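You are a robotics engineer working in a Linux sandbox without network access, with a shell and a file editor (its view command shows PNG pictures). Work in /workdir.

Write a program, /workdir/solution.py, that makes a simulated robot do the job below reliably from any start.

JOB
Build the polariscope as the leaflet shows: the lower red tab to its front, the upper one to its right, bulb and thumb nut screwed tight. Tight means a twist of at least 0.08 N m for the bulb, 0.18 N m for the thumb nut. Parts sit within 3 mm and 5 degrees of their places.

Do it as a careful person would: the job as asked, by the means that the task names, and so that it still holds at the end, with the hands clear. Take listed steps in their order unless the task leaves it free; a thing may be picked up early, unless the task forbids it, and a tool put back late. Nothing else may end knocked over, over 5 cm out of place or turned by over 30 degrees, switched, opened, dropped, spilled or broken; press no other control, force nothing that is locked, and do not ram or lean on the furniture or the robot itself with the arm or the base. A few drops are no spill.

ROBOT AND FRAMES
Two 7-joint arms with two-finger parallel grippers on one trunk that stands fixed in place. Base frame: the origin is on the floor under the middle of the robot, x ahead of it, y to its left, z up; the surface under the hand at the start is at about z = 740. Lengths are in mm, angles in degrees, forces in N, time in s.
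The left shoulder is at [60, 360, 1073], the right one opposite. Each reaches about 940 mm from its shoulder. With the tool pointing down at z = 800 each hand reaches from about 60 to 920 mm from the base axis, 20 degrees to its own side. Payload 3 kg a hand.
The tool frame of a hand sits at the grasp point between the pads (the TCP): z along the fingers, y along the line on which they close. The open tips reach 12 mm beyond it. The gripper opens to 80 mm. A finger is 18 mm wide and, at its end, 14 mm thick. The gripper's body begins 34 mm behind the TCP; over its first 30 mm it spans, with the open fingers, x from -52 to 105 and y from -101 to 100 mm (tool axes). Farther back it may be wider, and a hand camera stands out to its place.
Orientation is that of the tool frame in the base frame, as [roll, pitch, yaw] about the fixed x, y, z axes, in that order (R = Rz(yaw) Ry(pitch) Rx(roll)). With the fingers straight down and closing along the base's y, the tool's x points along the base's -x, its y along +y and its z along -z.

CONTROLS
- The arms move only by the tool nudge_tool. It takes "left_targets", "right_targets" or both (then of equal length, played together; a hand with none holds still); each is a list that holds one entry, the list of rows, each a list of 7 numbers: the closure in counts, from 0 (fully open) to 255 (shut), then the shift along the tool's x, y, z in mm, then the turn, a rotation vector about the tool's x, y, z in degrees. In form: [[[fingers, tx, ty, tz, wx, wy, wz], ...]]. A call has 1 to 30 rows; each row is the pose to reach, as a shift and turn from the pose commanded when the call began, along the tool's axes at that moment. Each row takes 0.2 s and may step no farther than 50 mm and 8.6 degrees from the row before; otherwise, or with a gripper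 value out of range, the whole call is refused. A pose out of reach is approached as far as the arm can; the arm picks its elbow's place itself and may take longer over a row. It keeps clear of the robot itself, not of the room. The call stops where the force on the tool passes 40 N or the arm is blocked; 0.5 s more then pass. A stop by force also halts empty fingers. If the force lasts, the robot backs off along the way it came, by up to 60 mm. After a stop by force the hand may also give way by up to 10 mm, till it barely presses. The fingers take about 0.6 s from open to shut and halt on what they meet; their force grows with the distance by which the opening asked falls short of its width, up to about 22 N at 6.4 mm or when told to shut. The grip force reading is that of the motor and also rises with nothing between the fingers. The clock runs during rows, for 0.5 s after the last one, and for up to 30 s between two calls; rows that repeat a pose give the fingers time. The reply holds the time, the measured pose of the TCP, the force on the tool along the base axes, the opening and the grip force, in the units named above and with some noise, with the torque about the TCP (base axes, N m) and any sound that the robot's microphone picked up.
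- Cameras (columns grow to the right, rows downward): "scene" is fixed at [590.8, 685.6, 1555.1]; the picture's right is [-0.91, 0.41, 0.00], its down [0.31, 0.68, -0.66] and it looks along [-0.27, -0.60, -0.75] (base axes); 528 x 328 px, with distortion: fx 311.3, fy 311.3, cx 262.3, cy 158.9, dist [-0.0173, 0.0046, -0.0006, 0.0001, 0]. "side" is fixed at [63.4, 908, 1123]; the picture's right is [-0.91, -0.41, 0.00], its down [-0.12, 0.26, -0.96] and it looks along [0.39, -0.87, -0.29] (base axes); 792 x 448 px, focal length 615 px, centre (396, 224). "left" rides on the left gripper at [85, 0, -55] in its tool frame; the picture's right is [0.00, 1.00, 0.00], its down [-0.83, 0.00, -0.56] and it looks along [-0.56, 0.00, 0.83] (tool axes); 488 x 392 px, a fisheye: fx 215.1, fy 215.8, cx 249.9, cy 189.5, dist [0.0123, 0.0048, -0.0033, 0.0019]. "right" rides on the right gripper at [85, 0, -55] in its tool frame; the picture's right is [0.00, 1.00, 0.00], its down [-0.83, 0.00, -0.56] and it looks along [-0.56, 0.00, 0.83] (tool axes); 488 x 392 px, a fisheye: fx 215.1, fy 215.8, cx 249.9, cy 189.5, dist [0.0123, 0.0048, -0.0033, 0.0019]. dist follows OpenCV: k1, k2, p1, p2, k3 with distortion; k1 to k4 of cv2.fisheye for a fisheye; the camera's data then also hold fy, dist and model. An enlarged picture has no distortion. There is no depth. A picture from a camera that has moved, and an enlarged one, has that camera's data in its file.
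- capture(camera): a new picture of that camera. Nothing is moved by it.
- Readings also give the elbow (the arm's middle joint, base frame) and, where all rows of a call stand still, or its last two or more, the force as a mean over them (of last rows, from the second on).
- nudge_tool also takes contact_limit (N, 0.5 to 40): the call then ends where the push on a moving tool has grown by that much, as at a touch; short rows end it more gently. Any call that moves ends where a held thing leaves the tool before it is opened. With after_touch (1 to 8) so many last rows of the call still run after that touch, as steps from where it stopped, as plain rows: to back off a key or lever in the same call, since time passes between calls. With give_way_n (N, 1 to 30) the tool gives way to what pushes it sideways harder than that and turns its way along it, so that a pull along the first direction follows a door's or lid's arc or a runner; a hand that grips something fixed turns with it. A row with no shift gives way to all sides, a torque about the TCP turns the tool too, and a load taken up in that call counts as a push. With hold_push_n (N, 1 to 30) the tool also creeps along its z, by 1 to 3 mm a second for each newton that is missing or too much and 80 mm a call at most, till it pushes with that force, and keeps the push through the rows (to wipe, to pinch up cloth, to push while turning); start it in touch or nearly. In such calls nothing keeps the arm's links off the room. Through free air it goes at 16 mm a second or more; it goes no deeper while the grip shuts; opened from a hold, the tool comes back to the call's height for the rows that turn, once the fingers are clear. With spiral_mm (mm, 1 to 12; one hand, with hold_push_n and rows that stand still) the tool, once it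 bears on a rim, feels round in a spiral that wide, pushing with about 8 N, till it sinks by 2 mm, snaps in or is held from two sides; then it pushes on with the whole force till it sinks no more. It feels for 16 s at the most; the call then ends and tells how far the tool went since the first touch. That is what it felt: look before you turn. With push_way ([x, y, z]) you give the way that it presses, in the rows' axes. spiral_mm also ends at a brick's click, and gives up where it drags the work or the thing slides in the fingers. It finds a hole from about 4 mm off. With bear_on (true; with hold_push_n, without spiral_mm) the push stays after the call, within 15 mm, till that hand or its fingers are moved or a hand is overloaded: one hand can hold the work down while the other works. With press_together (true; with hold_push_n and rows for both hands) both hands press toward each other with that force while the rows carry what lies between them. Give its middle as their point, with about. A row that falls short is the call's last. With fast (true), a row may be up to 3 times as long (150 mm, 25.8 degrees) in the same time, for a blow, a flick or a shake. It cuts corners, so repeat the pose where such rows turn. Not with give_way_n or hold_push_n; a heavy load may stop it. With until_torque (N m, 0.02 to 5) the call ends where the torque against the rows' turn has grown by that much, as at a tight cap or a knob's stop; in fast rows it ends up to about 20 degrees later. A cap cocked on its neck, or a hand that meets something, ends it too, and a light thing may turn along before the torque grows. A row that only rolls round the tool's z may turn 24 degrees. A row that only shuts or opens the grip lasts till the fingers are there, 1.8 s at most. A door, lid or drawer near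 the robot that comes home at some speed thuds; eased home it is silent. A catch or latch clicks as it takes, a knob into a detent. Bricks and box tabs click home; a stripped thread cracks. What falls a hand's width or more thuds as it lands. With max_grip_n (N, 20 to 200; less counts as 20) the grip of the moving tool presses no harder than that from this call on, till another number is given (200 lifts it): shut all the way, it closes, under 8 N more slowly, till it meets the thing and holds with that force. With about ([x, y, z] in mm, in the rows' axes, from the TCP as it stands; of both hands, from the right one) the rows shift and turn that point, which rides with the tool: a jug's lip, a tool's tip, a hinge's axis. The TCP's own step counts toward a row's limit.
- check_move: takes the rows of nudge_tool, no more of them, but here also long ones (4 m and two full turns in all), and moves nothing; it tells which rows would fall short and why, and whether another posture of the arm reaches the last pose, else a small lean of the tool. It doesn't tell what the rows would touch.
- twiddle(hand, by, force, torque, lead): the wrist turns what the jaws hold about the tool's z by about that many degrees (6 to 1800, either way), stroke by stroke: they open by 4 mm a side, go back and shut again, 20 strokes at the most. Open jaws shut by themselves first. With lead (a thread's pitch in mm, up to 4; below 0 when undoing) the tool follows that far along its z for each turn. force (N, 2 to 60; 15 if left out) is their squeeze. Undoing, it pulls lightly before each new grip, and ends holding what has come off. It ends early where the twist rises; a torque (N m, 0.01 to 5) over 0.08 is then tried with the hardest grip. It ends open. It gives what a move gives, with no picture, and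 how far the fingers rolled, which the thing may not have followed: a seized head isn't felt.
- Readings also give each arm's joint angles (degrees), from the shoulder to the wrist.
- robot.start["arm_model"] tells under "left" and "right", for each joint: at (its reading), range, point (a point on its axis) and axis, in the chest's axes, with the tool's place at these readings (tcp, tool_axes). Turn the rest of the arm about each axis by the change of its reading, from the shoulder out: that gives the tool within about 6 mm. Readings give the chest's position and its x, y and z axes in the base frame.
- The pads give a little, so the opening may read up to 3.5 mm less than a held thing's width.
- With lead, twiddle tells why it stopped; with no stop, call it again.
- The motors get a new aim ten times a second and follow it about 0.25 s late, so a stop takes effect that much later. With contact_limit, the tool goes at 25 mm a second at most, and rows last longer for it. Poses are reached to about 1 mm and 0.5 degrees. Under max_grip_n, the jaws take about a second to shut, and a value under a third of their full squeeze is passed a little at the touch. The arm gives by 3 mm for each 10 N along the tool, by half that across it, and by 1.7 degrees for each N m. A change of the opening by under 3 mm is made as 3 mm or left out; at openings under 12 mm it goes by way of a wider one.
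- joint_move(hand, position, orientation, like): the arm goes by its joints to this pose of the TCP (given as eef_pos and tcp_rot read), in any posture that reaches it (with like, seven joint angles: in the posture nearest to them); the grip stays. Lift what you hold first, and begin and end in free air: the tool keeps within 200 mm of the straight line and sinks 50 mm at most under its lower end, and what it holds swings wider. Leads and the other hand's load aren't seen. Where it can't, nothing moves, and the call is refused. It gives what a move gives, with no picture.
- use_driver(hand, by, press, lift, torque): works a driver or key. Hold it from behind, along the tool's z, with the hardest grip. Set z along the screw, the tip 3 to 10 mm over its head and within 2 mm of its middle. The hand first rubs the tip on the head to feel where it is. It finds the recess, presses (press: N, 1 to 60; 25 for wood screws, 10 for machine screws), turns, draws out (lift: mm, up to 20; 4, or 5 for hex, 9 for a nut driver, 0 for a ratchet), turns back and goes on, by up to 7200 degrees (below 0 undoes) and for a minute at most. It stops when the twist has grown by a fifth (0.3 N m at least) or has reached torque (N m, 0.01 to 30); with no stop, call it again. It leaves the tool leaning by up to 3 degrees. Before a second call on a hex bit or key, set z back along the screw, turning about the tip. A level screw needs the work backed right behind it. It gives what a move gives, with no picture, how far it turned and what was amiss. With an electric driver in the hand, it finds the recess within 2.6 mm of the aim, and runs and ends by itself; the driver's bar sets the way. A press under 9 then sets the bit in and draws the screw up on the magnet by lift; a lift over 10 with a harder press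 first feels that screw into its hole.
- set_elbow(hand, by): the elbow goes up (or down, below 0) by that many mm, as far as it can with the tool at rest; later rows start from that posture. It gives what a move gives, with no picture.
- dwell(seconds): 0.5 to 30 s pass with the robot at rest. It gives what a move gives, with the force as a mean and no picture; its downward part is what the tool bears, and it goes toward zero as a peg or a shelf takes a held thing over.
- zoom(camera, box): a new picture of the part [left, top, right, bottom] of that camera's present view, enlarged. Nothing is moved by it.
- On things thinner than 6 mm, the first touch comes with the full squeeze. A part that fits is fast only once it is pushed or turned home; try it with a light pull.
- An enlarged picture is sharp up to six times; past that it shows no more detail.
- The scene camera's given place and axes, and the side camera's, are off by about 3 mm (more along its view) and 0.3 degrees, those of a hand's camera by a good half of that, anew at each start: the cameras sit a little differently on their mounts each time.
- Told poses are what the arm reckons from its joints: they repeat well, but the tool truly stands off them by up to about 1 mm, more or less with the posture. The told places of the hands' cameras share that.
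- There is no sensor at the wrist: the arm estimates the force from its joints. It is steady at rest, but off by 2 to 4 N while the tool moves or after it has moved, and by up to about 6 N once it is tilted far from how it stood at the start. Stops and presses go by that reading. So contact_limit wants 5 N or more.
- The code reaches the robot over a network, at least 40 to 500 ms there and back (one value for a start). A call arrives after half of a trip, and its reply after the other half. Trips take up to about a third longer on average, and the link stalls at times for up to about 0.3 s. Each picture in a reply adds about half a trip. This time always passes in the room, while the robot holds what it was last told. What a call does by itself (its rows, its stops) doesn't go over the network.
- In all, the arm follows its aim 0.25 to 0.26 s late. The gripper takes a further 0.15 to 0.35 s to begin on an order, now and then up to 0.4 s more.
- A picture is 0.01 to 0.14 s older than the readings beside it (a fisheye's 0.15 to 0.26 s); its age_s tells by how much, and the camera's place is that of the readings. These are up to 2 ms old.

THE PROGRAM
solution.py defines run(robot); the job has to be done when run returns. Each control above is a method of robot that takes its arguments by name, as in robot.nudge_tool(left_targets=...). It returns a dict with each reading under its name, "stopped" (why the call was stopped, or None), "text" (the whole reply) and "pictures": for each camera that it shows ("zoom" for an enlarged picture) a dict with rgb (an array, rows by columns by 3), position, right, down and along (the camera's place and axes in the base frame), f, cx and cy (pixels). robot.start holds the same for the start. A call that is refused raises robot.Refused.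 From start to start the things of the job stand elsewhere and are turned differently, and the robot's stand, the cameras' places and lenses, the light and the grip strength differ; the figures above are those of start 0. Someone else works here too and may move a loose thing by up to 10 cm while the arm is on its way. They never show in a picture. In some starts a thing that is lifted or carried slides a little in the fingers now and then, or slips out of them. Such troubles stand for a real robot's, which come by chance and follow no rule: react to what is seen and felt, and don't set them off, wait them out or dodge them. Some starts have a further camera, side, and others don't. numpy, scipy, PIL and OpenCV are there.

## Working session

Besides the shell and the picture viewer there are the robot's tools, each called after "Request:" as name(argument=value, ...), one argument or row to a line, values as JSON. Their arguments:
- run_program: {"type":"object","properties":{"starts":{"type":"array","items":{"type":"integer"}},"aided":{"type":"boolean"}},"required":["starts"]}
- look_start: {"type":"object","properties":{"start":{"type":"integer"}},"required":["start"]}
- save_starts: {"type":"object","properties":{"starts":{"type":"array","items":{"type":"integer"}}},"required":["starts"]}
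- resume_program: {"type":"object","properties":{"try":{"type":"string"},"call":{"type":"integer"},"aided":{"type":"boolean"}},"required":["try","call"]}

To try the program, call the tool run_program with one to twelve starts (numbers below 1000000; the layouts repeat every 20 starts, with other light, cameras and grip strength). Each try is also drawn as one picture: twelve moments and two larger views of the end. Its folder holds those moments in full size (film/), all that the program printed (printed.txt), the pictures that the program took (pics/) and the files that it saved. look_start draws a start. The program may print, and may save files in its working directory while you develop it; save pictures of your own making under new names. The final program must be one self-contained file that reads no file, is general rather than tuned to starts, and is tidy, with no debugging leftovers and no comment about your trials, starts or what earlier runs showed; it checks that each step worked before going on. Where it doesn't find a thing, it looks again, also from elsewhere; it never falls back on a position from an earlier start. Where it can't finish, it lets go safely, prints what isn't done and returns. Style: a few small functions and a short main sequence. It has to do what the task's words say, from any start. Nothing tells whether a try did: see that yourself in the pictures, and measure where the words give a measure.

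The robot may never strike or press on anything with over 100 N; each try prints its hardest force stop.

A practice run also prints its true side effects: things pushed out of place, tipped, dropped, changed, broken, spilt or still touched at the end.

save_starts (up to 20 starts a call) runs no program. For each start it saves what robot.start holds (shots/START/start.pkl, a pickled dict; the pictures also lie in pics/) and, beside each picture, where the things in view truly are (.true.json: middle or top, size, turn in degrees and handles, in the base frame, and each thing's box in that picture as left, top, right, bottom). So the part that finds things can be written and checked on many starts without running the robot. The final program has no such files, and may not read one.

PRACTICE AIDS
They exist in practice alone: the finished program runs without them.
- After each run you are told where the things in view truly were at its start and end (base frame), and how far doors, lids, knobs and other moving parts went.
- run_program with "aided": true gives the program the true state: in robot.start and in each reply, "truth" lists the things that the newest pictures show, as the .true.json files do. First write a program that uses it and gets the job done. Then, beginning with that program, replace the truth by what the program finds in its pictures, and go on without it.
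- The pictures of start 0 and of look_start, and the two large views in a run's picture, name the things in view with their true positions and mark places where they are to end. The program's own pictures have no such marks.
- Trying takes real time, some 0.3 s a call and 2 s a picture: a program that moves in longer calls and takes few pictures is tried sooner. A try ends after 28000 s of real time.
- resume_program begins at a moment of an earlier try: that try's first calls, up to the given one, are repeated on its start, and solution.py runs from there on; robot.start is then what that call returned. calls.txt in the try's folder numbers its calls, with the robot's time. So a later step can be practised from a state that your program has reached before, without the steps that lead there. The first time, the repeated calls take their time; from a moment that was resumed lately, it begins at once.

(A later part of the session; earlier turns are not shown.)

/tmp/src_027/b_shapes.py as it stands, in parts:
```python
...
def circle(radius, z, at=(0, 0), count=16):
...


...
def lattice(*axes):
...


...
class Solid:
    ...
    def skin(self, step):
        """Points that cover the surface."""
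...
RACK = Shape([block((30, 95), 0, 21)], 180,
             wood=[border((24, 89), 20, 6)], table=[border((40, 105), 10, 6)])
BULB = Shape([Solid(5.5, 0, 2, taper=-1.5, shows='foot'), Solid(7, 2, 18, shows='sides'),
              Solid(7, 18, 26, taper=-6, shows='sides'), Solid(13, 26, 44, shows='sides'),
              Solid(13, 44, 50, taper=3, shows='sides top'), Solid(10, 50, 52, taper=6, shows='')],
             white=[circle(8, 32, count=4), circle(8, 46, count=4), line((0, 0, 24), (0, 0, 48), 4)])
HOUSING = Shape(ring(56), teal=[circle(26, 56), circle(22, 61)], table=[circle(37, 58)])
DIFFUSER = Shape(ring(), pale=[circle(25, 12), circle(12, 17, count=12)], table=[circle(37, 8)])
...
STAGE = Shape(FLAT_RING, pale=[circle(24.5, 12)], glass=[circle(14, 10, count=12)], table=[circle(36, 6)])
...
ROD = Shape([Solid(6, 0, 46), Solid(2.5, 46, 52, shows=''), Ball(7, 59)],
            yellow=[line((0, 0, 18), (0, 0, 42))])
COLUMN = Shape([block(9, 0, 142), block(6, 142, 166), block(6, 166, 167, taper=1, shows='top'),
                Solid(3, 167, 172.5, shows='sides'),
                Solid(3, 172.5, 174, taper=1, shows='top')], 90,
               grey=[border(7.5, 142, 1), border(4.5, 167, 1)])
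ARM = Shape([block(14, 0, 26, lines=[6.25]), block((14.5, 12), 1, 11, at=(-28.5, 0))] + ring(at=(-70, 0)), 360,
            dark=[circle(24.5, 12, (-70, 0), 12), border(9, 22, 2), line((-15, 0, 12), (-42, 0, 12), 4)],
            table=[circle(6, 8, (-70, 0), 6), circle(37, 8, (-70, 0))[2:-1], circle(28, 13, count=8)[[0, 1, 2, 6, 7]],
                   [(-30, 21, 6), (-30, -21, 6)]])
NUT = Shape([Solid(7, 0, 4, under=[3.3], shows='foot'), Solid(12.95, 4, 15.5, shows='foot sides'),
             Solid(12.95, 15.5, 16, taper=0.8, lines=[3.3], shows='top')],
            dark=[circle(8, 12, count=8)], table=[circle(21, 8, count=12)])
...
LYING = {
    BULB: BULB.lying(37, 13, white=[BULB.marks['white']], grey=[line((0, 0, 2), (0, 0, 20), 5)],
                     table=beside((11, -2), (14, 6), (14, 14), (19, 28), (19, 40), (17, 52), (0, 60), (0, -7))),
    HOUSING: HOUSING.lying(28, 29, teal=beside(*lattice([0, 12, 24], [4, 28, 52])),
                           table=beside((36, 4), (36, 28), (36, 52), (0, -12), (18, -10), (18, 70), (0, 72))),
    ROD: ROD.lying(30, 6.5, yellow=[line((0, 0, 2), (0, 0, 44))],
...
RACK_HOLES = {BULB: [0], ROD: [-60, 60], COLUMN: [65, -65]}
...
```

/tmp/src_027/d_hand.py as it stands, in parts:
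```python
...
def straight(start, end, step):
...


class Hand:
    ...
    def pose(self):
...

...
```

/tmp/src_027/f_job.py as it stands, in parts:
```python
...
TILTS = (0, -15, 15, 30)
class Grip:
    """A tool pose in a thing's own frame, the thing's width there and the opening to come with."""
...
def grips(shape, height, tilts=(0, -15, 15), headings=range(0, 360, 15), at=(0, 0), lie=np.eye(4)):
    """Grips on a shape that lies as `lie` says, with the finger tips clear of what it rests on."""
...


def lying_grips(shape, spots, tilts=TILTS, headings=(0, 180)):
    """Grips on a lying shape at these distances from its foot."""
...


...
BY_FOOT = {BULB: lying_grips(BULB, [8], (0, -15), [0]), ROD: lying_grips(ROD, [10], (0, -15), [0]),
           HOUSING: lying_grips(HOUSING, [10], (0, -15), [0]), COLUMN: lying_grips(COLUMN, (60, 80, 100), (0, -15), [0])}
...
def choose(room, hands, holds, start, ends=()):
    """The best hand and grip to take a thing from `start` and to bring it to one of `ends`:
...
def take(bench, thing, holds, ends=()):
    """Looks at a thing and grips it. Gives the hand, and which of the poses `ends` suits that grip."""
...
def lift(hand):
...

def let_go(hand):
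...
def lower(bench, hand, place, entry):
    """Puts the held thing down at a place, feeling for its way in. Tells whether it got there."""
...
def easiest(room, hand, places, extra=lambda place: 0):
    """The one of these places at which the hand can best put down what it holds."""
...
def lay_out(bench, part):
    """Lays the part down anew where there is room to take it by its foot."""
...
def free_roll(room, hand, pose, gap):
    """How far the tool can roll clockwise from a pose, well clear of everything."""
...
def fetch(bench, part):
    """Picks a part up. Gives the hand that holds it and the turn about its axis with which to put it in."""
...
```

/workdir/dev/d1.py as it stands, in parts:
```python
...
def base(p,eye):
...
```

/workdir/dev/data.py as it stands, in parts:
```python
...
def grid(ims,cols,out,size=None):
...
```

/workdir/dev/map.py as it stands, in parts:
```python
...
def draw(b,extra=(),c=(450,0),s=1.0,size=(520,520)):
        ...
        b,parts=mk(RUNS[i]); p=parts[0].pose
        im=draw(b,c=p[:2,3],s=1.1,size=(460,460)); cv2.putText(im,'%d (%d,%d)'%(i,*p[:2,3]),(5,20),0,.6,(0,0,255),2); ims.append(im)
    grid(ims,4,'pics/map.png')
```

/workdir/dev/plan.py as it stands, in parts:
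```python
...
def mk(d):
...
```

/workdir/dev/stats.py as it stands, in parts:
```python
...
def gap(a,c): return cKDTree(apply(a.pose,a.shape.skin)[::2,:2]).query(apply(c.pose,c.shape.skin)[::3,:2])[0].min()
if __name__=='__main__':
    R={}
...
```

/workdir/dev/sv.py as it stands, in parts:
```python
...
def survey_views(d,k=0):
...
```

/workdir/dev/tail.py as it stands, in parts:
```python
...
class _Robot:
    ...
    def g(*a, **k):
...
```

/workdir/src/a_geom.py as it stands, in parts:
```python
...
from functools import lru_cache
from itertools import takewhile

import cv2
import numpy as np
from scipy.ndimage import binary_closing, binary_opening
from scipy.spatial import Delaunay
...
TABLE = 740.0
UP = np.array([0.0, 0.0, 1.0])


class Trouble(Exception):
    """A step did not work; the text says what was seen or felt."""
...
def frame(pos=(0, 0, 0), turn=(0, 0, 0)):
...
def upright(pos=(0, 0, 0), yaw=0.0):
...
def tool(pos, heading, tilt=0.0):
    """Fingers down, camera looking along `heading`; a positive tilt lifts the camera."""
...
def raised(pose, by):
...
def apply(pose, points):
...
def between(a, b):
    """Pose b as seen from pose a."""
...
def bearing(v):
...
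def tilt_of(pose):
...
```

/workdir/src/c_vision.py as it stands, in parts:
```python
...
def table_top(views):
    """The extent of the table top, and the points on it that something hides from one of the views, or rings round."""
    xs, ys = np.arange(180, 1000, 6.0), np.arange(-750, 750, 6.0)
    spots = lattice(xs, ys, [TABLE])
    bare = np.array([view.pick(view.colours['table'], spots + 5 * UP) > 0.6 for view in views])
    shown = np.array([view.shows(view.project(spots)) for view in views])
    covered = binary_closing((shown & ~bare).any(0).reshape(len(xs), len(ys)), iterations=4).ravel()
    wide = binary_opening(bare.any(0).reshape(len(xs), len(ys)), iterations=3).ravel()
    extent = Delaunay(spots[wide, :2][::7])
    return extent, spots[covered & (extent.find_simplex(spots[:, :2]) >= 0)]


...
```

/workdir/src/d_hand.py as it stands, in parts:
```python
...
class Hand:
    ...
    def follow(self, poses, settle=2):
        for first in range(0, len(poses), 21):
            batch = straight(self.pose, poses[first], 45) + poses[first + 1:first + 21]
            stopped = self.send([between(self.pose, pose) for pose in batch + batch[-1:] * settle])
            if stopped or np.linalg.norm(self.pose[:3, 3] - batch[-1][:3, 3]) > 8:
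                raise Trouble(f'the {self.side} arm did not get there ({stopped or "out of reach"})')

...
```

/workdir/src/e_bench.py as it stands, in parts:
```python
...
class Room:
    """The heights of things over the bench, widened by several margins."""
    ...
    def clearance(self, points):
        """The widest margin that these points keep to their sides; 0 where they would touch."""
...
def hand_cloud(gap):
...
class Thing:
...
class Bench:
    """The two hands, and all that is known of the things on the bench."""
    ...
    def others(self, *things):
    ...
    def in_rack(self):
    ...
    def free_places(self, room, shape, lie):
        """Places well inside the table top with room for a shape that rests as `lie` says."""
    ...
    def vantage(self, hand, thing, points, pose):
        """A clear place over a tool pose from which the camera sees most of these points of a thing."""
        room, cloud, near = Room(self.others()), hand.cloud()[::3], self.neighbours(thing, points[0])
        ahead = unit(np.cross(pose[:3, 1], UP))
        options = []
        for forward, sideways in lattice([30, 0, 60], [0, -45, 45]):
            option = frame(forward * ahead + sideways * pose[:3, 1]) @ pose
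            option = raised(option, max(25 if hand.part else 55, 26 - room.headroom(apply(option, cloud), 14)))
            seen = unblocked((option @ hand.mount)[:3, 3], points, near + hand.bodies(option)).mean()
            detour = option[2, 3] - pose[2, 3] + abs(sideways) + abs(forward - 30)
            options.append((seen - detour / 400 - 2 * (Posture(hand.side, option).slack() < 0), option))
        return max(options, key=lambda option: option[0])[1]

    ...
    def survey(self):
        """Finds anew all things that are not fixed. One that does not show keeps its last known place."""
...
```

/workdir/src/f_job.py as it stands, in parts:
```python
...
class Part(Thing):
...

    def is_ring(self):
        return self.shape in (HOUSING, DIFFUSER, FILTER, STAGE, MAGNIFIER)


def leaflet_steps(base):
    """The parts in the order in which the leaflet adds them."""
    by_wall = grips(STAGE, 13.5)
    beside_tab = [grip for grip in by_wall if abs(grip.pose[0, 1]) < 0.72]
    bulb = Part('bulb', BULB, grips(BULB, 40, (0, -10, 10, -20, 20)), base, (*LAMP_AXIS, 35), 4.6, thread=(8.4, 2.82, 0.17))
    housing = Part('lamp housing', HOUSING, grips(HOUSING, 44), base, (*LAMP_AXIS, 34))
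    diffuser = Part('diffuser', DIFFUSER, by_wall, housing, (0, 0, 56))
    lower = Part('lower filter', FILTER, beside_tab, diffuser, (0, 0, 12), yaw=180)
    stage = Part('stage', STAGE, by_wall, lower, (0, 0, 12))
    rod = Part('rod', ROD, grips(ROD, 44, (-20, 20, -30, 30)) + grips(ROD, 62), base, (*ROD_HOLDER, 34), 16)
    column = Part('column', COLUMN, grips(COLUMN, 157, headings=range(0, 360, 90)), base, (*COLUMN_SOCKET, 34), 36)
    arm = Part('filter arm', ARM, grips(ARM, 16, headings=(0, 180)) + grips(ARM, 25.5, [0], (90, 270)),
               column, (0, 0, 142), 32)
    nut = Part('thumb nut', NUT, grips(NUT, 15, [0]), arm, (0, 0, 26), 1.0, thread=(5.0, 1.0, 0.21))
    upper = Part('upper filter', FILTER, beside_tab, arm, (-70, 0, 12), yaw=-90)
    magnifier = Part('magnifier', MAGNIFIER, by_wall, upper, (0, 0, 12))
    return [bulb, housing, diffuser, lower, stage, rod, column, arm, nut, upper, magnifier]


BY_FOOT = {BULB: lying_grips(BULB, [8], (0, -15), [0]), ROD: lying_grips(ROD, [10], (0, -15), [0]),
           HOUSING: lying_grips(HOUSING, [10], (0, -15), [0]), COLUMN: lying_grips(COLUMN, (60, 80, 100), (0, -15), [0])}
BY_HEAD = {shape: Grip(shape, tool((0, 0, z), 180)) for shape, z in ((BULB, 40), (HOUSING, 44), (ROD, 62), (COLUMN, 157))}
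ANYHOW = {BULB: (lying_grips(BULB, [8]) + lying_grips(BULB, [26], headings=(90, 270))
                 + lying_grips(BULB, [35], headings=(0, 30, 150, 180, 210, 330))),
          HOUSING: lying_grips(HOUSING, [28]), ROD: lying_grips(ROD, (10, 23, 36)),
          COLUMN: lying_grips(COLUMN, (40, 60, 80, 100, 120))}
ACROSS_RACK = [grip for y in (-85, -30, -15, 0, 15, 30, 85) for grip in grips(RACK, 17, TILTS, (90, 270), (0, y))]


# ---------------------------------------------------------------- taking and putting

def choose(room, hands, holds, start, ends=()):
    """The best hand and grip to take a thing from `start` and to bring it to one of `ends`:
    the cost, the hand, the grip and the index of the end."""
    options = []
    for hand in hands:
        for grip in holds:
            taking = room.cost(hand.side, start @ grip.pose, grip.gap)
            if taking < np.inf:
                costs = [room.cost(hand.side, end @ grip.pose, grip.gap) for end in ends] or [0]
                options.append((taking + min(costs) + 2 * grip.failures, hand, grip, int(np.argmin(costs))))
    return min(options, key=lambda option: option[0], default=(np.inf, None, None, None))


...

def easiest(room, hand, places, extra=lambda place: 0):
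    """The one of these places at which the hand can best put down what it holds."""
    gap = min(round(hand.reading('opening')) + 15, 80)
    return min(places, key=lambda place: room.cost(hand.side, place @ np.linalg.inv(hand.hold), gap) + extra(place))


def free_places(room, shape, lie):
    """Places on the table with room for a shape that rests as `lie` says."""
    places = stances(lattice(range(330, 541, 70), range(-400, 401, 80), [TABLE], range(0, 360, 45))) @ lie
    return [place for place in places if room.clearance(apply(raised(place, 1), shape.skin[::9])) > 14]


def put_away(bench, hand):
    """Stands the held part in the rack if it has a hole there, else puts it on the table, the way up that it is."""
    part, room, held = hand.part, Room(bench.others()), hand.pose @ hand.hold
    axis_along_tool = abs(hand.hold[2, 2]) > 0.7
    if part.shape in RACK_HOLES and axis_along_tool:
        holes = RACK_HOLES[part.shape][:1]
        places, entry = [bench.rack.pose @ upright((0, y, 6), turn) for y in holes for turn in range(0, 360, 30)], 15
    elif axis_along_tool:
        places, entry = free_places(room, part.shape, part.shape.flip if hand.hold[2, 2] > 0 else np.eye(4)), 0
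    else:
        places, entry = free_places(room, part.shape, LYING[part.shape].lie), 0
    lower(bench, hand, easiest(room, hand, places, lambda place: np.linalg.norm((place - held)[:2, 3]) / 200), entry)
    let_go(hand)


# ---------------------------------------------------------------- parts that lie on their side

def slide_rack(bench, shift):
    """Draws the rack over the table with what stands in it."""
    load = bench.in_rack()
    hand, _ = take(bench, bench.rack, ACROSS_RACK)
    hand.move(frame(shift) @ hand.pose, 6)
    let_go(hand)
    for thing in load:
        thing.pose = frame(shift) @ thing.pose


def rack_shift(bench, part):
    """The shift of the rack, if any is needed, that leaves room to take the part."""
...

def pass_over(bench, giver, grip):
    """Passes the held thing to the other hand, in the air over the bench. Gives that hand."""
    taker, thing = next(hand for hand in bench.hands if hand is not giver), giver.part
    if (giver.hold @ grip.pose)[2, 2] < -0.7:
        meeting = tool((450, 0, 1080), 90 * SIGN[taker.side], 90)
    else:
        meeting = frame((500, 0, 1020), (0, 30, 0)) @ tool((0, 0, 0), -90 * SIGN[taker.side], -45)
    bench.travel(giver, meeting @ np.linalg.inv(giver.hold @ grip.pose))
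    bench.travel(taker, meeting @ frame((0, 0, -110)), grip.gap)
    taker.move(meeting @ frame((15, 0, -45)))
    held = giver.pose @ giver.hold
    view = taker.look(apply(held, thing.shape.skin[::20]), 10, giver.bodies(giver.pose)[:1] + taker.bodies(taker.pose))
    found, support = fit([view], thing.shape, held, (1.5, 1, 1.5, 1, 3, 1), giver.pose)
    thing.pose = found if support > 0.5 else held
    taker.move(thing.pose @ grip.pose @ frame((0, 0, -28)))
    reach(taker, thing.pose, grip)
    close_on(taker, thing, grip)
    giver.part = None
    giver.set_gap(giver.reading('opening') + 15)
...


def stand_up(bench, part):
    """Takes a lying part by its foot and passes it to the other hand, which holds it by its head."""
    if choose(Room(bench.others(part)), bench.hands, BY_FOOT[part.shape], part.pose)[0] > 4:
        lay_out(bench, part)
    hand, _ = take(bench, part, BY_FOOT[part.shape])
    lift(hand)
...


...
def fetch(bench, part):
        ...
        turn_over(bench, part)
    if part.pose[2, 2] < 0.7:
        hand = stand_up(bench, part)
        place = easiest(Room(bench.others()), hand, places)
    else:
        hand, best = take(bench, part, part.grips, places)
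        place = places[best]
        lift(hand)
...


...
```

```bash
cd /workdir && cat > dev/ed.py <<'EOF'
def sub(path, old, new, count=1):
    s=open(path).read(); assert old in s, (path, old[:60]); open(path,'w').write(s.replace(old,new,count))
def subre(path, start, end, new):
    s=open(path).read(); i=s.index(start); j=s.index(end,i+1) if end else len(s); open(path,'w').write(s[:i]+new+s[j:])
A,B,C,D,E,F=['/workdir/src/'+n+'.py' for n in 'a_geom b_shapes c_vision d_hand e_bench f_job'.split()]
EOF
python3 - <<'EOF'
import sys; sys.path.insert(0,'dev')
from ed import *
sub(C,'''    wide = binary_opening(bare.any(0).reshape(len(xs), len(ys)), iterations=3).ravel()
    extent = Delaunay(spots[wide, :2][::7])
''','''    patches = label(binary_opening(bare.any(0).reshape(len(xs), len(ys)), iterations=2))[0].ravel()
    extent = Delaunay(spots[patches == np.bincount(patches[patches > 0]).argmax(), :2][::7])
''')
sub(A,'binary_closing, binary_opening','binary_closing, binary_opening, label')

subre(F,'BY_FOOT =','# ---------------------------------------------------------------- taking','''BY_FOOT = {BULB: lying_grips(BULB, [8], (0, -15), [0]), ROD: lying_grips(ROD, [10], (0, -15), [0]),
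           HOUSING: lying_grips(HOUSING, [10], (0, -15), [0]), COLUMN: lying_grips(COLUMN, (60, 80, 100), (0, -15), [0])}
BY_HEAD = {shape: Grip(shape, tool((0, 0, z), 180)) for shape, z in ((BULB, 40), (HOUSING, 44), (ROD, 62), (COLUMN, 157))}
BY_SIDE = {BULB: (lying_grips(BULB, [8]) + lying_grips(BULB, [26], headings=(90, 270))
                  + lying_grips(BULB, [35], headings=(0, 30, 150, 180, 210, 330))),
           HOUSING: lying_grips(HOUSING, [28]), ROD: lying_grips(ROD, (10, 23, 36)),
           COLUMN: lying_grips(COLUMN, (40, 60, 80, 100, 120))}
ARM_BY_RING = grips(ARM, 13.5, TILTS, (0, 20, 40, 140, 160, 180, 200, 220, 320, 340), (-70, 0))
ACROSS_RACK = [grip for y in (-85, -30, -15, 0, 15, 30, 85) for grip in grips(RACK, 17, TILTS, (90, 270), (0, y))]


''')
sub(F,'''    def is_ring(self):''','''    def is_lying(self):
        return abs(self.pose[2, 2]) < 0.7 and self.shape in LYING

    def any_grips(self):
        """All grips on it, also those with which it can't be put in."""
        return BY_SIDE[self.shape] if self.is_lying() else self.grips + ARM_BY_RING * (self.shape is ARM)

    def is_ring(self):''')

subre(F,'def easiest','def pass_over','''def easiest(room, hand, places, extra=lambda place: 0):
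    """The one of these places at which the hand can best put down what it holds."""
    gap, grip = min(round(hand.reading('opening')) + 15, 80), np.linalg.inv(hand.hold)
    options = [(room.cost(hand.side, place @ grip, gap) + np.linalg.norm((place @ grip - hand.pose)[:2, 3]) / 250, place)
               for place in places]
    options = [option for option in sorted(options, key=first)[:60] if option[0] < np.inf]
    if not options:
        raise Trouble(f'there is no room to put the {hand.part.name} down')
    return min(options, key=lambda option: option[0] + extra(option[1]))[1]


def put_away(bench, hand):
    """Stands the held part in the rack if it has a hole there, else puts it on the table, the way up that it is."""
    part, room, upside = hand.part, Room(bench.others()), -hand.hold[2, 2]
    if part.shape in RACK_HOLES and upside > 0.7:
        hole = (0, RACK_HOLES[part.shape][0], 6)
        places, entry = [bench.rack.pose @ upright(hole, turn) for turn in range(0, 360, 30)], 15
    elif part.shape in LYING and upside < 0.7:
        places, entry = bench.free_places(room, part.shape, LYING[part.shape].lie), 0
    else:
        places, entry = bench.free_places(room, part.shape, part.shape.flip if upside < 0 else np.eye(4)), 0
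    lower(bench, hand, easiest(room, hand, places), entry)
    let_go(hand)


# ---------------------------------------------------------------- parts that are hard to take

def slide_rack(bench, shift):
    """Draws the rack over the table with what stands in it."""
    if shift.any():
        load = bench.in_rack()
        hand, _ = take(bench, bench.rack, ACROSS_RACK)
        bench.drawn = bench.drawn + shift
        hand.move(frame(shift) @ hand.pose, 6)
        let_go(hand)
        for thing in load:
            thing.pose = frame(shift) @ thing.pose


def shifted(things, *shifts):
    return [Thing(thing.name, thing.shape, frame(shift) @ thing.pose) for thing in things for shift in shifts]


def clearing(bench, part):
    """What best makes room to take a part: a shift of the rack, and loose parts to be set aside before it."""
    def cost(plan):
        shift, gone = plan
        room = Room(bench.others(part, *load, *gone) + shifted(load, shift))
        bother = 2 * shift.any() + np.linalg.norm(shift) / 100 + 2.5 * len(gone)
        return choose(room, bench.hands, part.any_grips(), part.pose)[0] + bother

    def in_the_way(shift):
        track = Room(shifted([bench.rack], 0 * shift, shift / 2, shift))
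        return [thing for thing in loose if track.clearance(apply(raised(thing.pose, 1), thing.shape.skin)) < 4]

    load, plans = [bench.rack] + bench.in_rack(), [(np.zeros(3), [])]
    if part in load or cost(plans[0]) < 5:
        return plans[0]
    loose = [thing for thing in bench.others(part, *load) if not thing.fixed and isinstance(thing, Part)]
    plans += [(np.zeros(3), [thing]) for thing in loose if np.linalg.norm((thing.pose - part.pose)[:2, 3]) < 150]
    if np.linalg.norm((bench.rack.pose - part.pose)[:2, 3]) < 220:
        firm, body = Room(bench.others(*load, *loose)), apply(raised(bench.rack.pose, 1), RACK.skin[::3])
        for way in circle(1, 0, count=16):
            free = list(takewhile(lambda shift: firm.clearance(body + shift) >= 4, np.outer(range(20, 141, 10), way)))
            plans += [(shift, in_the_way(shift)) for shift in free[::-4]]
    return min(plans, key=cost)


def set_aside(bench, part, keep_free, holds=(), ends=()):
    """Moves a part to a free place, where it is easy to take by one of `holds` and to bring to one of `ends`."""
    room = Room(bench.others(part) + keep_free)
    places = bench.free_places(room, part.shape, LYING[part.shape].lie if part.is_lying() else np.eye(4))
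    hand, _ = take(bench, part, part.any_grips())
    place = easiest(room, hand, places, lambda place: choose(room, bench.hands, holds, place, ends)[0] if holds else 0)
    lift(hand)
    lower(bench, hand, place, 0)
    let_go(hand)


def make_room(bench, part, holds, ends=()):
    """Where a part is hard to take by one of `holds`, gets it out and lays it down anew."""
    if part in bench.in_rack() or choose(Room(bench.others(part)), bench.hands, holds, part.pose, ends)[0] < (8 if ends else 4):
        return
    shift, gone = clearing(bench, part)
    keep_free = shifted([bench.rack], 0 * shift, shift / 2, shift) + shifted([part], *circle(60, 0, count=6))
    for thing in gone:
        set_aside(bench, thing, keep_free)
    slide_rack(bench, shift)
    set_aside(bench, part, keep_free[:3], holds, ends)
    slide_rack(bench, -bench.drawn)


''')
sub(F,'''    if choose(Room(bench.others(part)), bench.hands, BY_FOOT[part.shape], part.pose)[0] > 4:
        lay_out(bench, part)
''','''    make_room(bench, part, BY_FOOT[part.shape])
''')
sub(F,'''    if part.pose[2, 2] < 0.7:
        hand = stand_up''','''    if part.is_lying():
        hand = stand_up''')
sub(F,'''    else:
        hand, best = take(''','''    else:
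        make_room(bench, part, part.grips, places)
        hand, best = take(''')
sub(F,'key=lambda option: option[0], default','key=first, default')
sub(E,'return max(options, key=lambda option: option[0])[1]','return max(options, key=first)[1]')
sub(A,'from itertools import takewhile\n','from itertools import takewhile\nfrom operator import itemgetter\n')
sub(A,'UP = np.array([0.0, 0.0, 1.0])\n','UP = np.array([0.0, 0.0, 1.0])\nfirst = itemgetter(0)\n')
sub(D,'''        for first in range(0, len(poses), 21):
            batch = straight(self.pose, poses[first], 45) + poses[first + 1:first + 21]''','''        for i in range(0, len(poses), 21):
            batch = straight(self.pose, poses[i], 45) + poses[i + 1:i + 21]''')
EOF
cat > dev/rnd.py <<'EOF'
"""the planner on true and on made-up layouts, with a kinematic stand-in for the hands"""
import sys; sys.path.insert(0,'dev')
import plan
from plan import *
from stats import gap
G=plan.__dict__; OUT=[]
class KH:
    def __init__(s,side): s.side=side; s.part=None; s.pose=np.eye(4); s.w=80
    def reading(s,n): return s.w
    def move(s,p,*a,**k): s.pose=p
def clr(room,pose,gap): return room.clearance(apply(pose,hand_cloud(gap)))
def _take(bench,thing,holds,ends=()):
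    room=Room(bench.others(thing)); c,h,g,e=choose(room,bench.hands,holds,thing.pose,ends)
    if c==np.inf: raise Trouble('no room '+thing.name)
    h.pose,h.part,h.hold,h.w=thing.pose@g.pose,thing,np.linalg.inv(g.pose),g.width
    k=[clr(room,p@g.pose,g.gap) for p in [thing.pose]+([ends[e]] if ends else [])]
    if min(k)<8 and not(thing.shape is ROD and min(k)==4) or c>7: OUT.append('%s %.1f c%s'%(thing.name,c,k))
    return h,e
def _let(h): h.part.pose,h.part=h.pose@h.hold,None
def _lower(b,h,place,entry): h.pose=place@np.linalg.inv(h.hold); OUT.append('ASIDE %s'%h.part.name); return True
def _pass(b,giver,grip):
    t=[h for h in b.hands if h is not giver][0]; t.part,giver.part=giver.part,None; t.hold=np.linalg.inv(grip.pose); t.w=grip.width; return t
_sl=slide_rack
def _slide(b,s):
    if s.any(): OUT.append('RACK%s'%s[:2].round())
    _sl(b,s)
G.update(take=_take,let_go=_let,lower=_lower,pass_over=_pass,lift=lambda h:None,slide_rack=_slide)
LAY=[mk(d) for d in RUNS]
def made_up(seed):
    r=np.random.default_rng(seed); b,parts=mk(RUNS[r.integers(20)]); ref=LAY[r.integers(20)][0]
    d=frame(ref.base.pose[:3,3]-b.base.pose[:3,3])
    for t in b.things: t.pose=d@t.pose
    bulb=parts[0]; loose=[p for p in parts if p.shape not in RACK_HOLES]
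    for p in loose+[bulb]: p.pose=None
    if r.random()<.25: bulb.pose=b.rack.pose@frame((0,0,6))
    for p in loose+[bulb]:
        while p.pose is None:
            o,q=LAY[r.integers(20)]
            if p is bulb: p.pose=upright((*apply(b.rack.pose,(r.uniform(-160,110),r.uniform(-130,200),0))[:2],740),r.uniform(0,360))@LYING[BULB].lie
            else: p.pose=upright(q[parts.index(p)].pose[:3,3]-o.base.pose[:3,3]+b.base.pose[:3,3]+(*r.normal(0,40,2),0),r.uniform(0,360))
            if p.pose[0,3]<b.base.pose[0,3]-210 or between(b.leaflet.pose,p.pose)[0,3]>-110 and abs(between(b.leaflet.pose,p.pose)[1,3])<260 or any(gap(p,t)<(26 if p is not bulb else 2 if t is b.rack else 17) for t in b.others(p) if np.linalg.norm((t.pose-p.pose)[:2,3])<330): p.pose=None
    return b,parts
def test(b,parts):
    b.hands=[KH('left'),KH('right')]; b.base.fixed=b.leaflet.fixed=True; b.drawn=np.zeros(3); b.working=None
    b.top=Delaunay(b.base.pose[:2,3]+lattice([-263,400],[-642,642])); OUT.clear()
    for p in parts:
        try:
            h,turn=fetch(b,p); room=Room(b.others()); h.part=None
            if p.thread:
                sw=max(free_roll(room,h,p.place(b.base)@g.pose,g.gap) for h in b.hands for g in p.grips if tilt_of(g.pose)<1)
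                if sw<120: OUT.append('sweep %d'%sw)
        except Trouble as e:
            OUT.append('FAIL '+str(e))
            for h in b.hands: h.part=None
        p.pose=raised(p.place(b.base),-p.thread[0] if p.thread else 0); p.fixed=True
    return ' | '.join(OUT)
if __name__=='__main__':
    for i in range(*map(int,sys.argv[1:])):
        t0=time.time(); s=test(*(mk(RUNS[i]) if i<20 else made_up(i)))
        if s: print(i,'%.0fs'%(time.time()-t0),s,flush=True)
EOF
(python3 dev/rnd.py 0 20 2 > /tmp/r1.txt 2>&1 &); python3 dev/rnd.py 1 20 2 > /tmp/r2.txt 2>&1; sleep 15; sort -n /tmp/r1.txt /tmp/r2.txt
```

```text
0 10s ASIDE bulb
1 10s ASIDE bulb
2 10s ASIDE bulb
5 21s RACK[ -8. -18.] | ASIDE bulb | RACK[ 8. 18.]
8 9s ASIDE bulb
10 17s RACK[ 42. -42.] | ASIDE bulb | RACK[-42.  42.]
11 9s ASIDE bulb
14 18s ASIDE thumb nut | RACK[-55. -23.] | bulb 8.7 c[2] | ASIDE bulb | RACK[55. 23.] | ASIDE filter arm
15 14s ASIDE bulb | ASIDE upper filter
16 9s bulb 4.2 c[4] | ASIDE bulb
18 9s ASIDE bulb
19 17s RACK[  -0. -140.] | rack 4.2 c[4] | ASIDE bulb | RACK[  0. 140.]
```

```bash
cd /workdir && cat > /tmp/t14.py <<'EOF'
import sys; sys.path.insert(0,'dev')
from map import *
b,parts=mk(RUNS[14]); p=parts[0]; load=[b.rack]+b.in_rack()
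print(p.pose[:3,3],bearing(p.pose[:3,2]))
room=Room([b.base,b.leaflet]+shifted(load,np.array([0,-120,0])))
for z in (8,26,35,40):
  for hd in range(0,360,15):
    for t in (0,-15,15,30):
        g=lying_grips(BULB,[z],[t],[hd])[0]
        c=[room.clearance(apply(p.pose@g.pose,hand_cloud(round(g.width)+m))) for m in (15,8)]
        k=min(room.cost(s,p.pose@g.pose,round(g.width)+8) for s in('left','right'))
        if max(c)>=4 and k<99 and (z!=8 or hd%180<31 or hd%180>149): print('z%d h%d t%d w%d c%s %.1f'%(z,hd,t,g.width,c,k),end=' | ')
EOF
python3 /tmp/t14.py
```

```text
[ 618.18 -178.27  753.  ] -6.030714693922831
z8 h345 t15 w18 c[0, 4] 4.7 | z26 h150 t15 w40 c[4, 4] 5.5 | z26 h330 t0 w38 c[4, 4] 4.2 | z26 h345 t15 w30 c[2, 4] 4.7 | z35 h0 t15 w25 c[2, 4] 4.7 | z35 h345 t0 w29 c[8, 8] 2.1 | z35 h345 t15 w29 c[4, 4] 4.7 | z40 h0 t0 w25 c[4, 4] 4.1 | z40 h345 t0 w31 c[8, 8] 2.1 | 
```

```bash
cd /workdir && python3 - <<'EOF'
import sys; sys.path.insert(0,'dev')
from ed import *
sub(F,'headings=(0, 30, 150, 180, 210, 330))),','headings=[end + turn for end in (0, 180) for turn in range(-30, 31, 15)])),')
EOF
python3 dev/rnd.py 14 17 2; (timeout 540 python3 dev/rnd.py 20 200 2 > /tmp/r1.txt 2>&1 &); timeout 540 python3 dev/rnd.py 21 200 2 > /tmp/r2.txt 2>&1; sort -n /tmp/r1.txt /tmp/r2.txt | grep -v '^[0-9]* [0-9]*s ASIDE bulb$' | sed 's/ASIDE /a:/g' | cut -c1-200
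```

```text
14 16s ASIDE thumb nut | RACK[-71. -71.] | ASIDE bulb | RACK[71. 71.] | ASIDE filter arm
16 7s bulb 4.2 c[4] | ASIDE bulb
21 7s upper filter 7.3 c[22, 8]
30 12s RACK[ 46. -19.] | a:bulb | RACK[-46.  19.] | filter arm 6.9 c[4, 14]
32 15s RACK[-55.  23.] | a:bulb | RACK[ 55. -23.]
33 14s RACK[19. 46.] | rack 8.3 c[2] | a:bulb | RACK[-19. -46.] | FAIL no room bulb
34 20s a:bulb | upper filter 11.8 c[22] | a:upper filter | a:magnifier
44 8s bulb 4.3 c[4] | a:bulb
54 12s RACK[  -0. -140.] | FAIL no room rack
55 8s a:bulb | thumb nut 7.4 c[22, 22]
57 14s RACK[-23. -55.] | a:bulb | RACK[23. 55.]
59 16s RACK[ -8. -18.] | a:bulb | RACK[ 8. 18.]
64 16s RACK[ 46. -19.] | a:bulb | RACK[-46.  19.]
66 8s bulb 4.3 c[4] | a:bulb
70 7s bulb 4.9 c[4] | a:bulb
73 15s RACK[-55. -23.] | rack 6.2 c[4] | a:bulb | RACK[55. 23.]
77 13s diffuser 9.2 c[22] | a:diffuser
81 6s bulb 5.7 c[4, 22]
82 10s RACK[20.  0.] | FAIL no room rack
92 7s bulb 5.7 c[4, 22]
95 17s RACK[ -0. -60.] | a:bulb | RACK[ 0. 60.]
97 9s bulb 4.1 c[4] | a:bulb
98 12s RACK[-46.  19.] | FAIL no room rack
99 17s RACK[-78.  78.] | a:bulb | RACK[ 78. -78.] | FAIL no room bulb
100 8s bulb 4.2 c[4] | a:bulb
101 13s RACK[46. 19.] | FAIL no room rack
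104 16s RACK[ -8. -18.] | a:bulb | RACK[ 8. 18.]
112 16s RACK[-23. -55.] | a:bulb | RACK[23. 55.]
121 17s RACK[-42.  42.] | a:bulb | RACK[ 42. -42.]
126 13s RACK[-42. -42.] | FAIL no room rack
135 12s RACK[ 46. -19.] | FAIL no room rack
138 8s a:bulb | FAIL no room thumb nut
```

```bash
cd /workdir && cat > /tmp/m.py <<'EOF'
import sys; sys.path.insert(0,'dev')
from rnd import *
from map import draw
ims=[]
for i in map(int,sys.argv[1:]):
    b,parts=made_up(i); p=b.rack.pose
    im=draw(b,c=p[:2,3]+(20,40),s=.7,size=(380,380)); cv2.putText(im,'%d (%d,%d)'%(i,*p[:2,3]),(5,20),0,.6,(0,0,255),2); ims.append(im)
grid(ims,5,'pics/map.png')
EOF
python3 /tmp/m.py 33 54 82 98 99 101 126 135 138 34
```

```text
(no output)
```

View /workdir/pics/map.png

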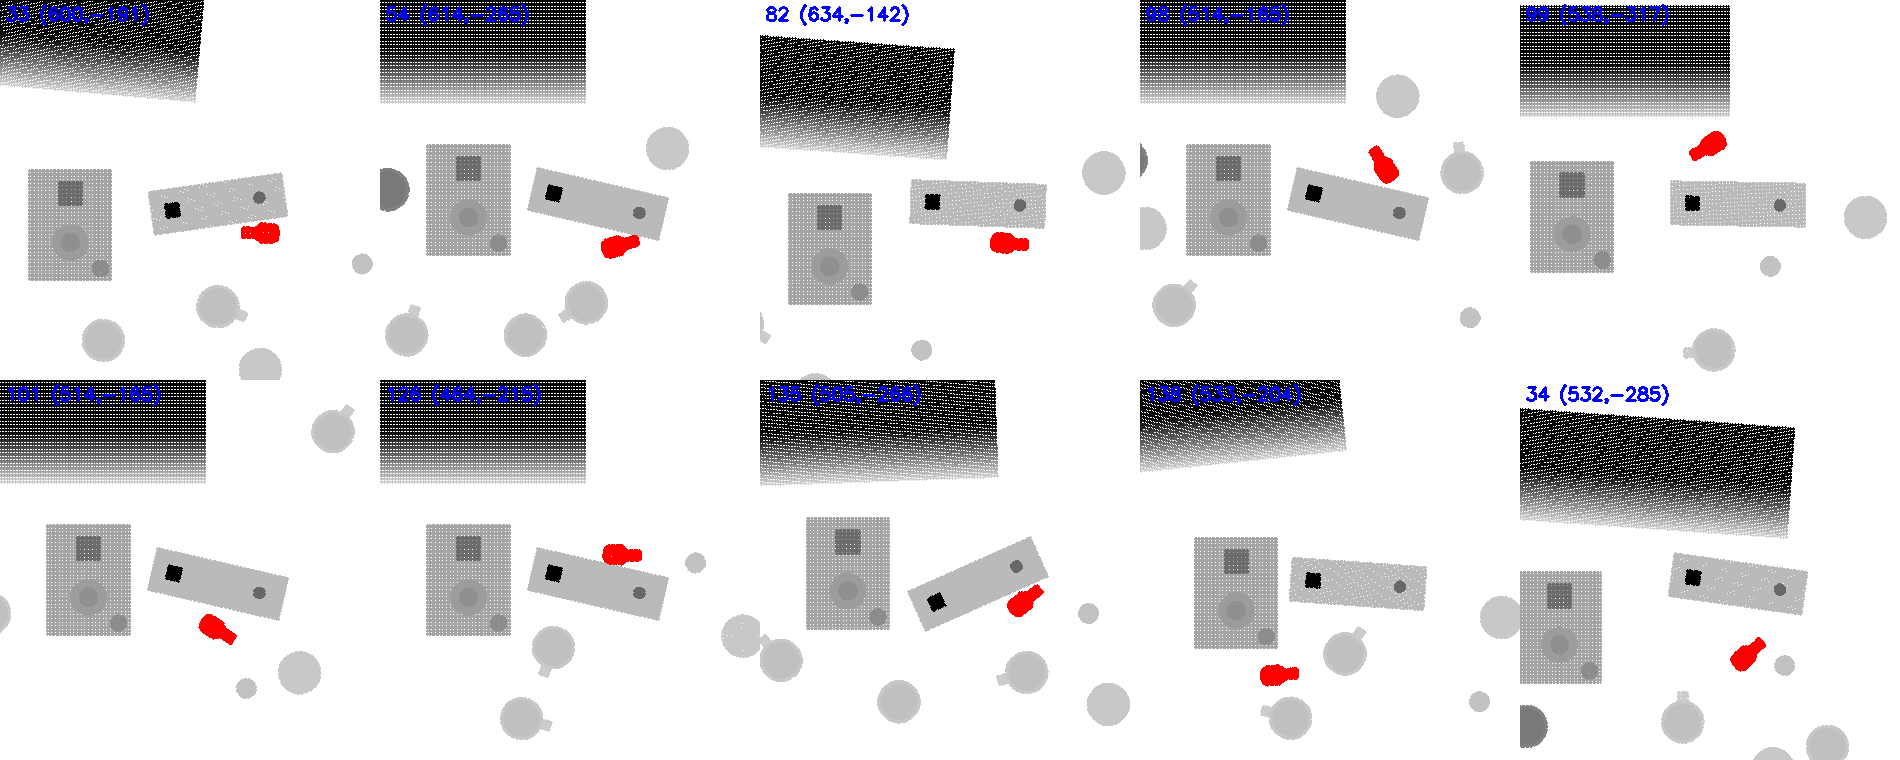

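```bash
cd /workdir && python3 - <<'EOF'
import sys; sys.path.insert(0,'dev')
from ed import *
subre(F,'def slide_rack','def shifted','''def rack_grips(bench, shift, gone=()):
    """The grips on the rack with which the hand stays clear while it draws the rack by `shift`."""
    room = Room(bench.others(bench.rack, *bench.in_rack(), *gone))
    return [grip for grip in ACROSS_RACK
            if all(room.clearance(apply(bench.rack.pose @ grip.pose, hand_cloud(grip.gap)) + t * shift) for t in (0.5, 1))]


def slide_rack(bench, shift):
    """Draws the rack over the table with what stands in it."""
    if shift.any():
        load = bench.in_rack()
        hand, _ = take(bench, bench.rack, rack_grips(bench, shift))
        bench.drawn = bench.drawn + shift
        hand.move(frame(shift) @ hand.pose, 6)
        let_go(hand)
        for thing in load:
            thing.pose = frame(shift) @ thing.pose


''')
sub(F,'''        bother = 2 * shift.any() + np.linalg.norm(shift) / 100 + 2.5 * len(gone)
        return choose(room, bench.hands, part.any_grips(), part.pose)[0] + bother
''','''        total = choose(room, bench.hands, part.any_grips(), part.pose)[0] + np.linalg.norm(shift) / 100 + 2.5 * len(gone)
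        if shift.any() and total < np.inf:
            total += choose(Room(bench.others(bench.rack, *gone)), bench.hands, rack_grips(bench, shift, gone), bench.rack.pose)[0]
        return total
''')
sub(F,'''    options = [option for option in sorted(options, key=first)[:60] if option[0] < np.inf]
''','''    options = [option for option in sorted(options, key=first) if option[0] < np.inf]
''')
sub(F,"return min(options, key=lambda option: option[0] + extra(option[1]))[1]","return min(options[::len(options) // 100 + 1], key=lambda option: option[0] + extra(option[1]))[1]")
sub(F,"grips(NUT, 15, [0])","grips(NUT, 15, (0, -15, 15))")
EOF
cat > /tmp/r.py <<'EOF'
import sys; sys.path.insert(0,'dev')
from rnd import *
for i in map(int,sys.argv[1:]):
    b,parts=mk(RUNS[i]) if i<20 else made_up(i); t0=time.time(); n=parts[8].pose[:2,3].round(); s=test(b,parts); print(i,'%.0fs'%(time.time()-t0),s,n if 'nut' in s else '',flush=True)
EOF
(python3 /tmp/r.py 33 54 82 98 99 5 10 77 > /tmp/r1.txt 2>&1 &); python3 /tmp/r.py 101 126 135 138 34 14 19 55 > /tmp/r2.txt 2>&1; sleep 20; cat /tmp/r1.txt /tmp/r2.txt
```

```text
33 19s bulb 8.6 c[2] | ASIDE bulb 
54 17s FAIL no room bulb 
82 16s bulb 6.6 c[4] | ASIDE bulb 
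98 19s bulb 9.2 c[2] | ASIDE bulb 
99 23s RACK[-78.  78.] | ASIDE bulb | RACK[ 78. -78.] | FAIL no room bulb 
5 33s RACK[ -8. -18.] | ASIDE bulb | RACK[ 8. 18.] 
10 24s RACK[ 42. -42.] | ASIDE bulb | RACK[-42.  42.] 
101 20s bulb 6.2 c[4] | ASIDE bulb 
126 18s FAIL no room bulb 
135 15s FAIL no room bulb 
138 8s ASIDE bulb 
34 29s ASIDE bulb | upper filter 11.8 c[22] | ASIDE upper filter | ASIDE magnifier 
14 21s ASIDE thumb nut | RACK[-71. -71.] | ASIDE bulb | RACK[71. 71.] | ASIDE filter arm [ 557. -423.]
19 24s RACK[  -0. -140.] | rack 4.2 c[4] | ASIDE bulb | RACK[  0. 140.] 
55 9s ASIDE bulb 
```

```bash
cd /workdir && cat > /tmp/d.py <<'EOF'
import sys; sys.path.insert(0,'dev')
from rnd import *
b,parts=made_up(99); p=parts[0]
E0=easiest
def ez(room,hand,places,extra=lambda p:0):
    gap, grip = min(round(hand.reading('opening')) + 15, 80), np.linalg.inv(hand.hold)
    c=np.array([room.cost(hand.side,q@grip,gap) for q in places]); e=np.array([extra(q) for q in places]); y=np.array([bearing(q[:3,2]) for q in places]).round()
    print(len(places),[(k,(c[y==k]<99).sum(),(e[y==k]<99).sum(),(c+e)[y==k].min().round(1)) for k in np.unique(y)])
    r=E0(room,hand,places,extra); print(r,extra(r)); return r
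G['easiest']=ez
print(test(b,parts[:1]))
EOF
python3 /tmp/d.py | sed 's/np.float64//g;s/np.int64//g'
```

```text
261 [((-135.0), (11), (19), (2.7)), ((-90.0), (18), (27), (1.8)), ((-45.0), (10), (31), (1.6)), ((0.0), (11), (29), (2.1)), ((45.0), (13), (31), (1.9)), ((90.0), (15), (27), (2.1)), ((135.0), (7), (12), (2.5)), ((180.0), (4), (25), (4.0))]
[[  -0.    1.   -0.  620.]
 [  -0.   -0.   -1. -383.]
 [  -1.    0.    0.  753.]
 [   0.    0.    0.    1.]] 1.0871816570723962
RACK[-78.  78.] | ASIDE bulb | RACK[ 78. -78.] | FAIL no room bulb
```

```bash
cd /workdir && python3 - <<'EOF'
import sys; sys.path.insert(0,'dev')
from ed import *
sub(F,'''    keep_free = shifted([bench.rack], 0 * shift, shift / 2, shift) + shifted([part], *circle(60, 0, count=6))
    for thing in gone:
        set_aside(bench, thing, keep_free)
    slide_rack(bench, shift)
    set_aside(bench, part, keep_free[:3], holds, ends)
''','''    track = shifted([bench.rack] + bench.in_rack(), -bench.drawn, shift / 2, shift)
    for thing in gone:
        set_aside(bench, thing, track + shifted([part], *circle(60, 0, count=6)))
    slide_rack(bench, shift)
    set_aside(bench, part, track, holds, ends)
''')
EOF
cat > /tmp/d.py <<'EOF'
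import sys; sys.path.insert(0,'dev')
from rnd import *
for i in (54,126,135,33,98):
  b,parts=made_up(i); p=parts[0]; room=Room(b.others(p)); print('\n',i,end=': ')
  for z,hs in ((8,(0,15,165,180,195,345)),(26,(75,90,105,255,270,285)),(35,(0,15,30,45,135,150,165,180,195,210,225,315,330,345)),(43,(0,15,165,180,195,345))):
   for hd in hs:
    for t in (0,-15,15,30,-30,45):
        g=lying_grips(BULB,[z],[t],[hd])[0]
        for m in (15,7):
            c=room.clearance(apply(p.pose@g.pose,hand_cloud(round(g.width)+m))); k=min(room.cost(s,p.pose@g.pose,round(g.width)+m) for s in('left','right'))
            if k<99: print('z%d h%d t%d m%d c%s'%(z,hd,t,m,c),end=' | '); break
EOF
python3 /tmp/d.py; python3 /tmp/r.py 99
```

```text
 54: 
 126: 
 135: 
 33: z26 h270 t0 m15 c2 | z26 h285 t0 m15 c4 | 
 98: z8 h15 t30 m15 c4 | z35 h135 t15 m15 c8 | z35 h135 t30 m15 c8 | z35 h150 t30 m15 c2 | z35 h315 t-15 m15 c8 | 99 23s RACK[-78.  78.] | ASIDE bulb | RACK[ 78. -78.] 
```

```bash
cd /workdir && cat > /tmp/d.py <<'EOF'
import sys; sys.path.insert(0,'dev')
from sv import *
for d in sys.argv[1:]:
    d='runs/'+d; i=int(d.split('start')[1])%20
    V=survey_views(d,0); b,parts=mk(RUNS[i]); true={t.name:t.pose for t in b.things}
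    for t in b.things: t.pose=None
    b.overview=lambda:V
    out=[]; G=Bench.guesses
    def gs(views,shape,spots,found):
        o=G(b,views,shape,spots,found); me=[t.name for t in b.things if t.shape is shape][0]; r={}
        if shape in (DIFFUSER,STAGE,BULB,ROD,COLUMN,NUT):
            for p,x in o:
                dist,n=min((np.linalg.norm((apply(p,shape.skin.mean(0))-apply(true[t.name],t.shape.skin.mean(0)))[:2]),t.name) for t in b.things)
                n=n[:5] if dist<15 else 'near '+n[:5] if dist<45 else '%d,%d'%tuple(p[:2,3]); r[n]=max(r.get(n,0),x)
            out.append(me[:5]+': '+' '.join('%s %.2f'%a for a in sorted(r.items(),key=lambda a:-a[1])[:2]))
        return o
    b.guesses=gs; b.survey(); print(d[5:],' | '.join(out),flush=True)
EOF
(python3 /tmp/d.py 025_start14 025_start9 025_start18 023_start3 023_start7> /tmp/r1.txt &); python3 /tmp/d.py 025_start16 021_start17 023_start4 024_start11 022_start10; sleep 3; cat /tmp/r1.txt
python3 - <<'EOF'
import sys; sys.path.insert(0,'dev')
from show import *
print(sorted(round(float(e['support']),2) for d in glob.glob('runs/02[2-5]*') for e in log(d) if e['kind']=='fit' and e['shape']=='pads')[:12])
EOF
```

```text
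025_start16 diffu: diffu 1.64 stage 1.25 | stage: stage 1.95 804,472 1.06 | thumb: thumb 1.82 449,-90 1.34 | bulb: bulb 1.59 781,470 1.38 | rod: rod 1.50 colum 1.31 | colum: colum 1.60 682,-91 0.93
021_start17 diffu: diffu 1.66 stage 1.38 | stage: stage 1.86 805,467 1.06 | thumb: thumb 1.80 448,-90 1.31 | bulb: bulb 1.47 782,473 1.35 | rod: rod 1.50 near magni 1.05 | colum: colum 1.66 924,461 0.93
023_start4 diffu: diffu 1.57 stage 1.35 | stage: stage 1.90 896,447 0.93 | thumb: thumb 1.87 668,281 1.34 | bulb: rack 1.61 870,351 1.32 | rod: rod 1.55 colum 1.36 | colum: colum 1.74 543,-18 1.04
024_start11 diffu: diffu 1.51 upper 1.36 | stage: stage 1.91 806,466 0.99 | thumb: thumb 1.89 450,-92 1.31 | bulb: bulb 1.86 786,438 1.35 | rod: rod 1.55 colum 1.28 | colum: colum 1.62 926,388 0.90
022_start10 diffu: diffu 1.65 stage 1.29 | stage: stage 1.92 804,416 1.04 | thumb: thumb 1.83 450,-145 1.30 | bulb: bulb 1.81 785,397 1.38 | rod: rod 1.51 colum 1.32 | colum: colum 1.71 925,346 0.88
025_start14 diffu: diffu 1.55 stage 1.44 | stage: stage 1.76 852,416 0.93 | thumb: thumb 1.88 714,-294 1.46 | bulb: bulb 1.51 872,-261 1.28 | rod: rod 1.47 colum 1.38 | colum: colum 1.48 974,340 0.92
025_start9 diffu: diffu 1.60 stage 1.27 | stage: stage 1.83 805,467 1.04 | thumb: thumb 1.82 448,-88 1.32 | bulb: bulb 1.52 782,474 1.46 | rod: rod 1.47 colum 1.35 | colum: colum 1.62 935,464 0.93
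025_start18 diffu: diffu 1.61 stage 1.22 | stage: stage 1.91 799,513 0.97 | thumb: thumb 1.85 448,-35 1.32 | bulb: bulb 1.70 781,486 1.23 | rod: rod 1.43 colum 1.34 | colum: colum 1.64 794,514 0.98
023_start3 diffu: diffu 1.62 802,402 1.20 | stage: stage 1.92 802,363 0.97 | thumb: thumb 1.87 450,-203 1.23 | bulb: rack 1.52 783,373 1.40 | rod: rod 1.50 near magni 0.99 | colum: colum 1.75 926,289 0.95
[0.89, 0.89, 0.93, 0.94, 0.94, 0.94, 0.94, 0.94, 0.95, 0.95, 0.95, 0.95]
```

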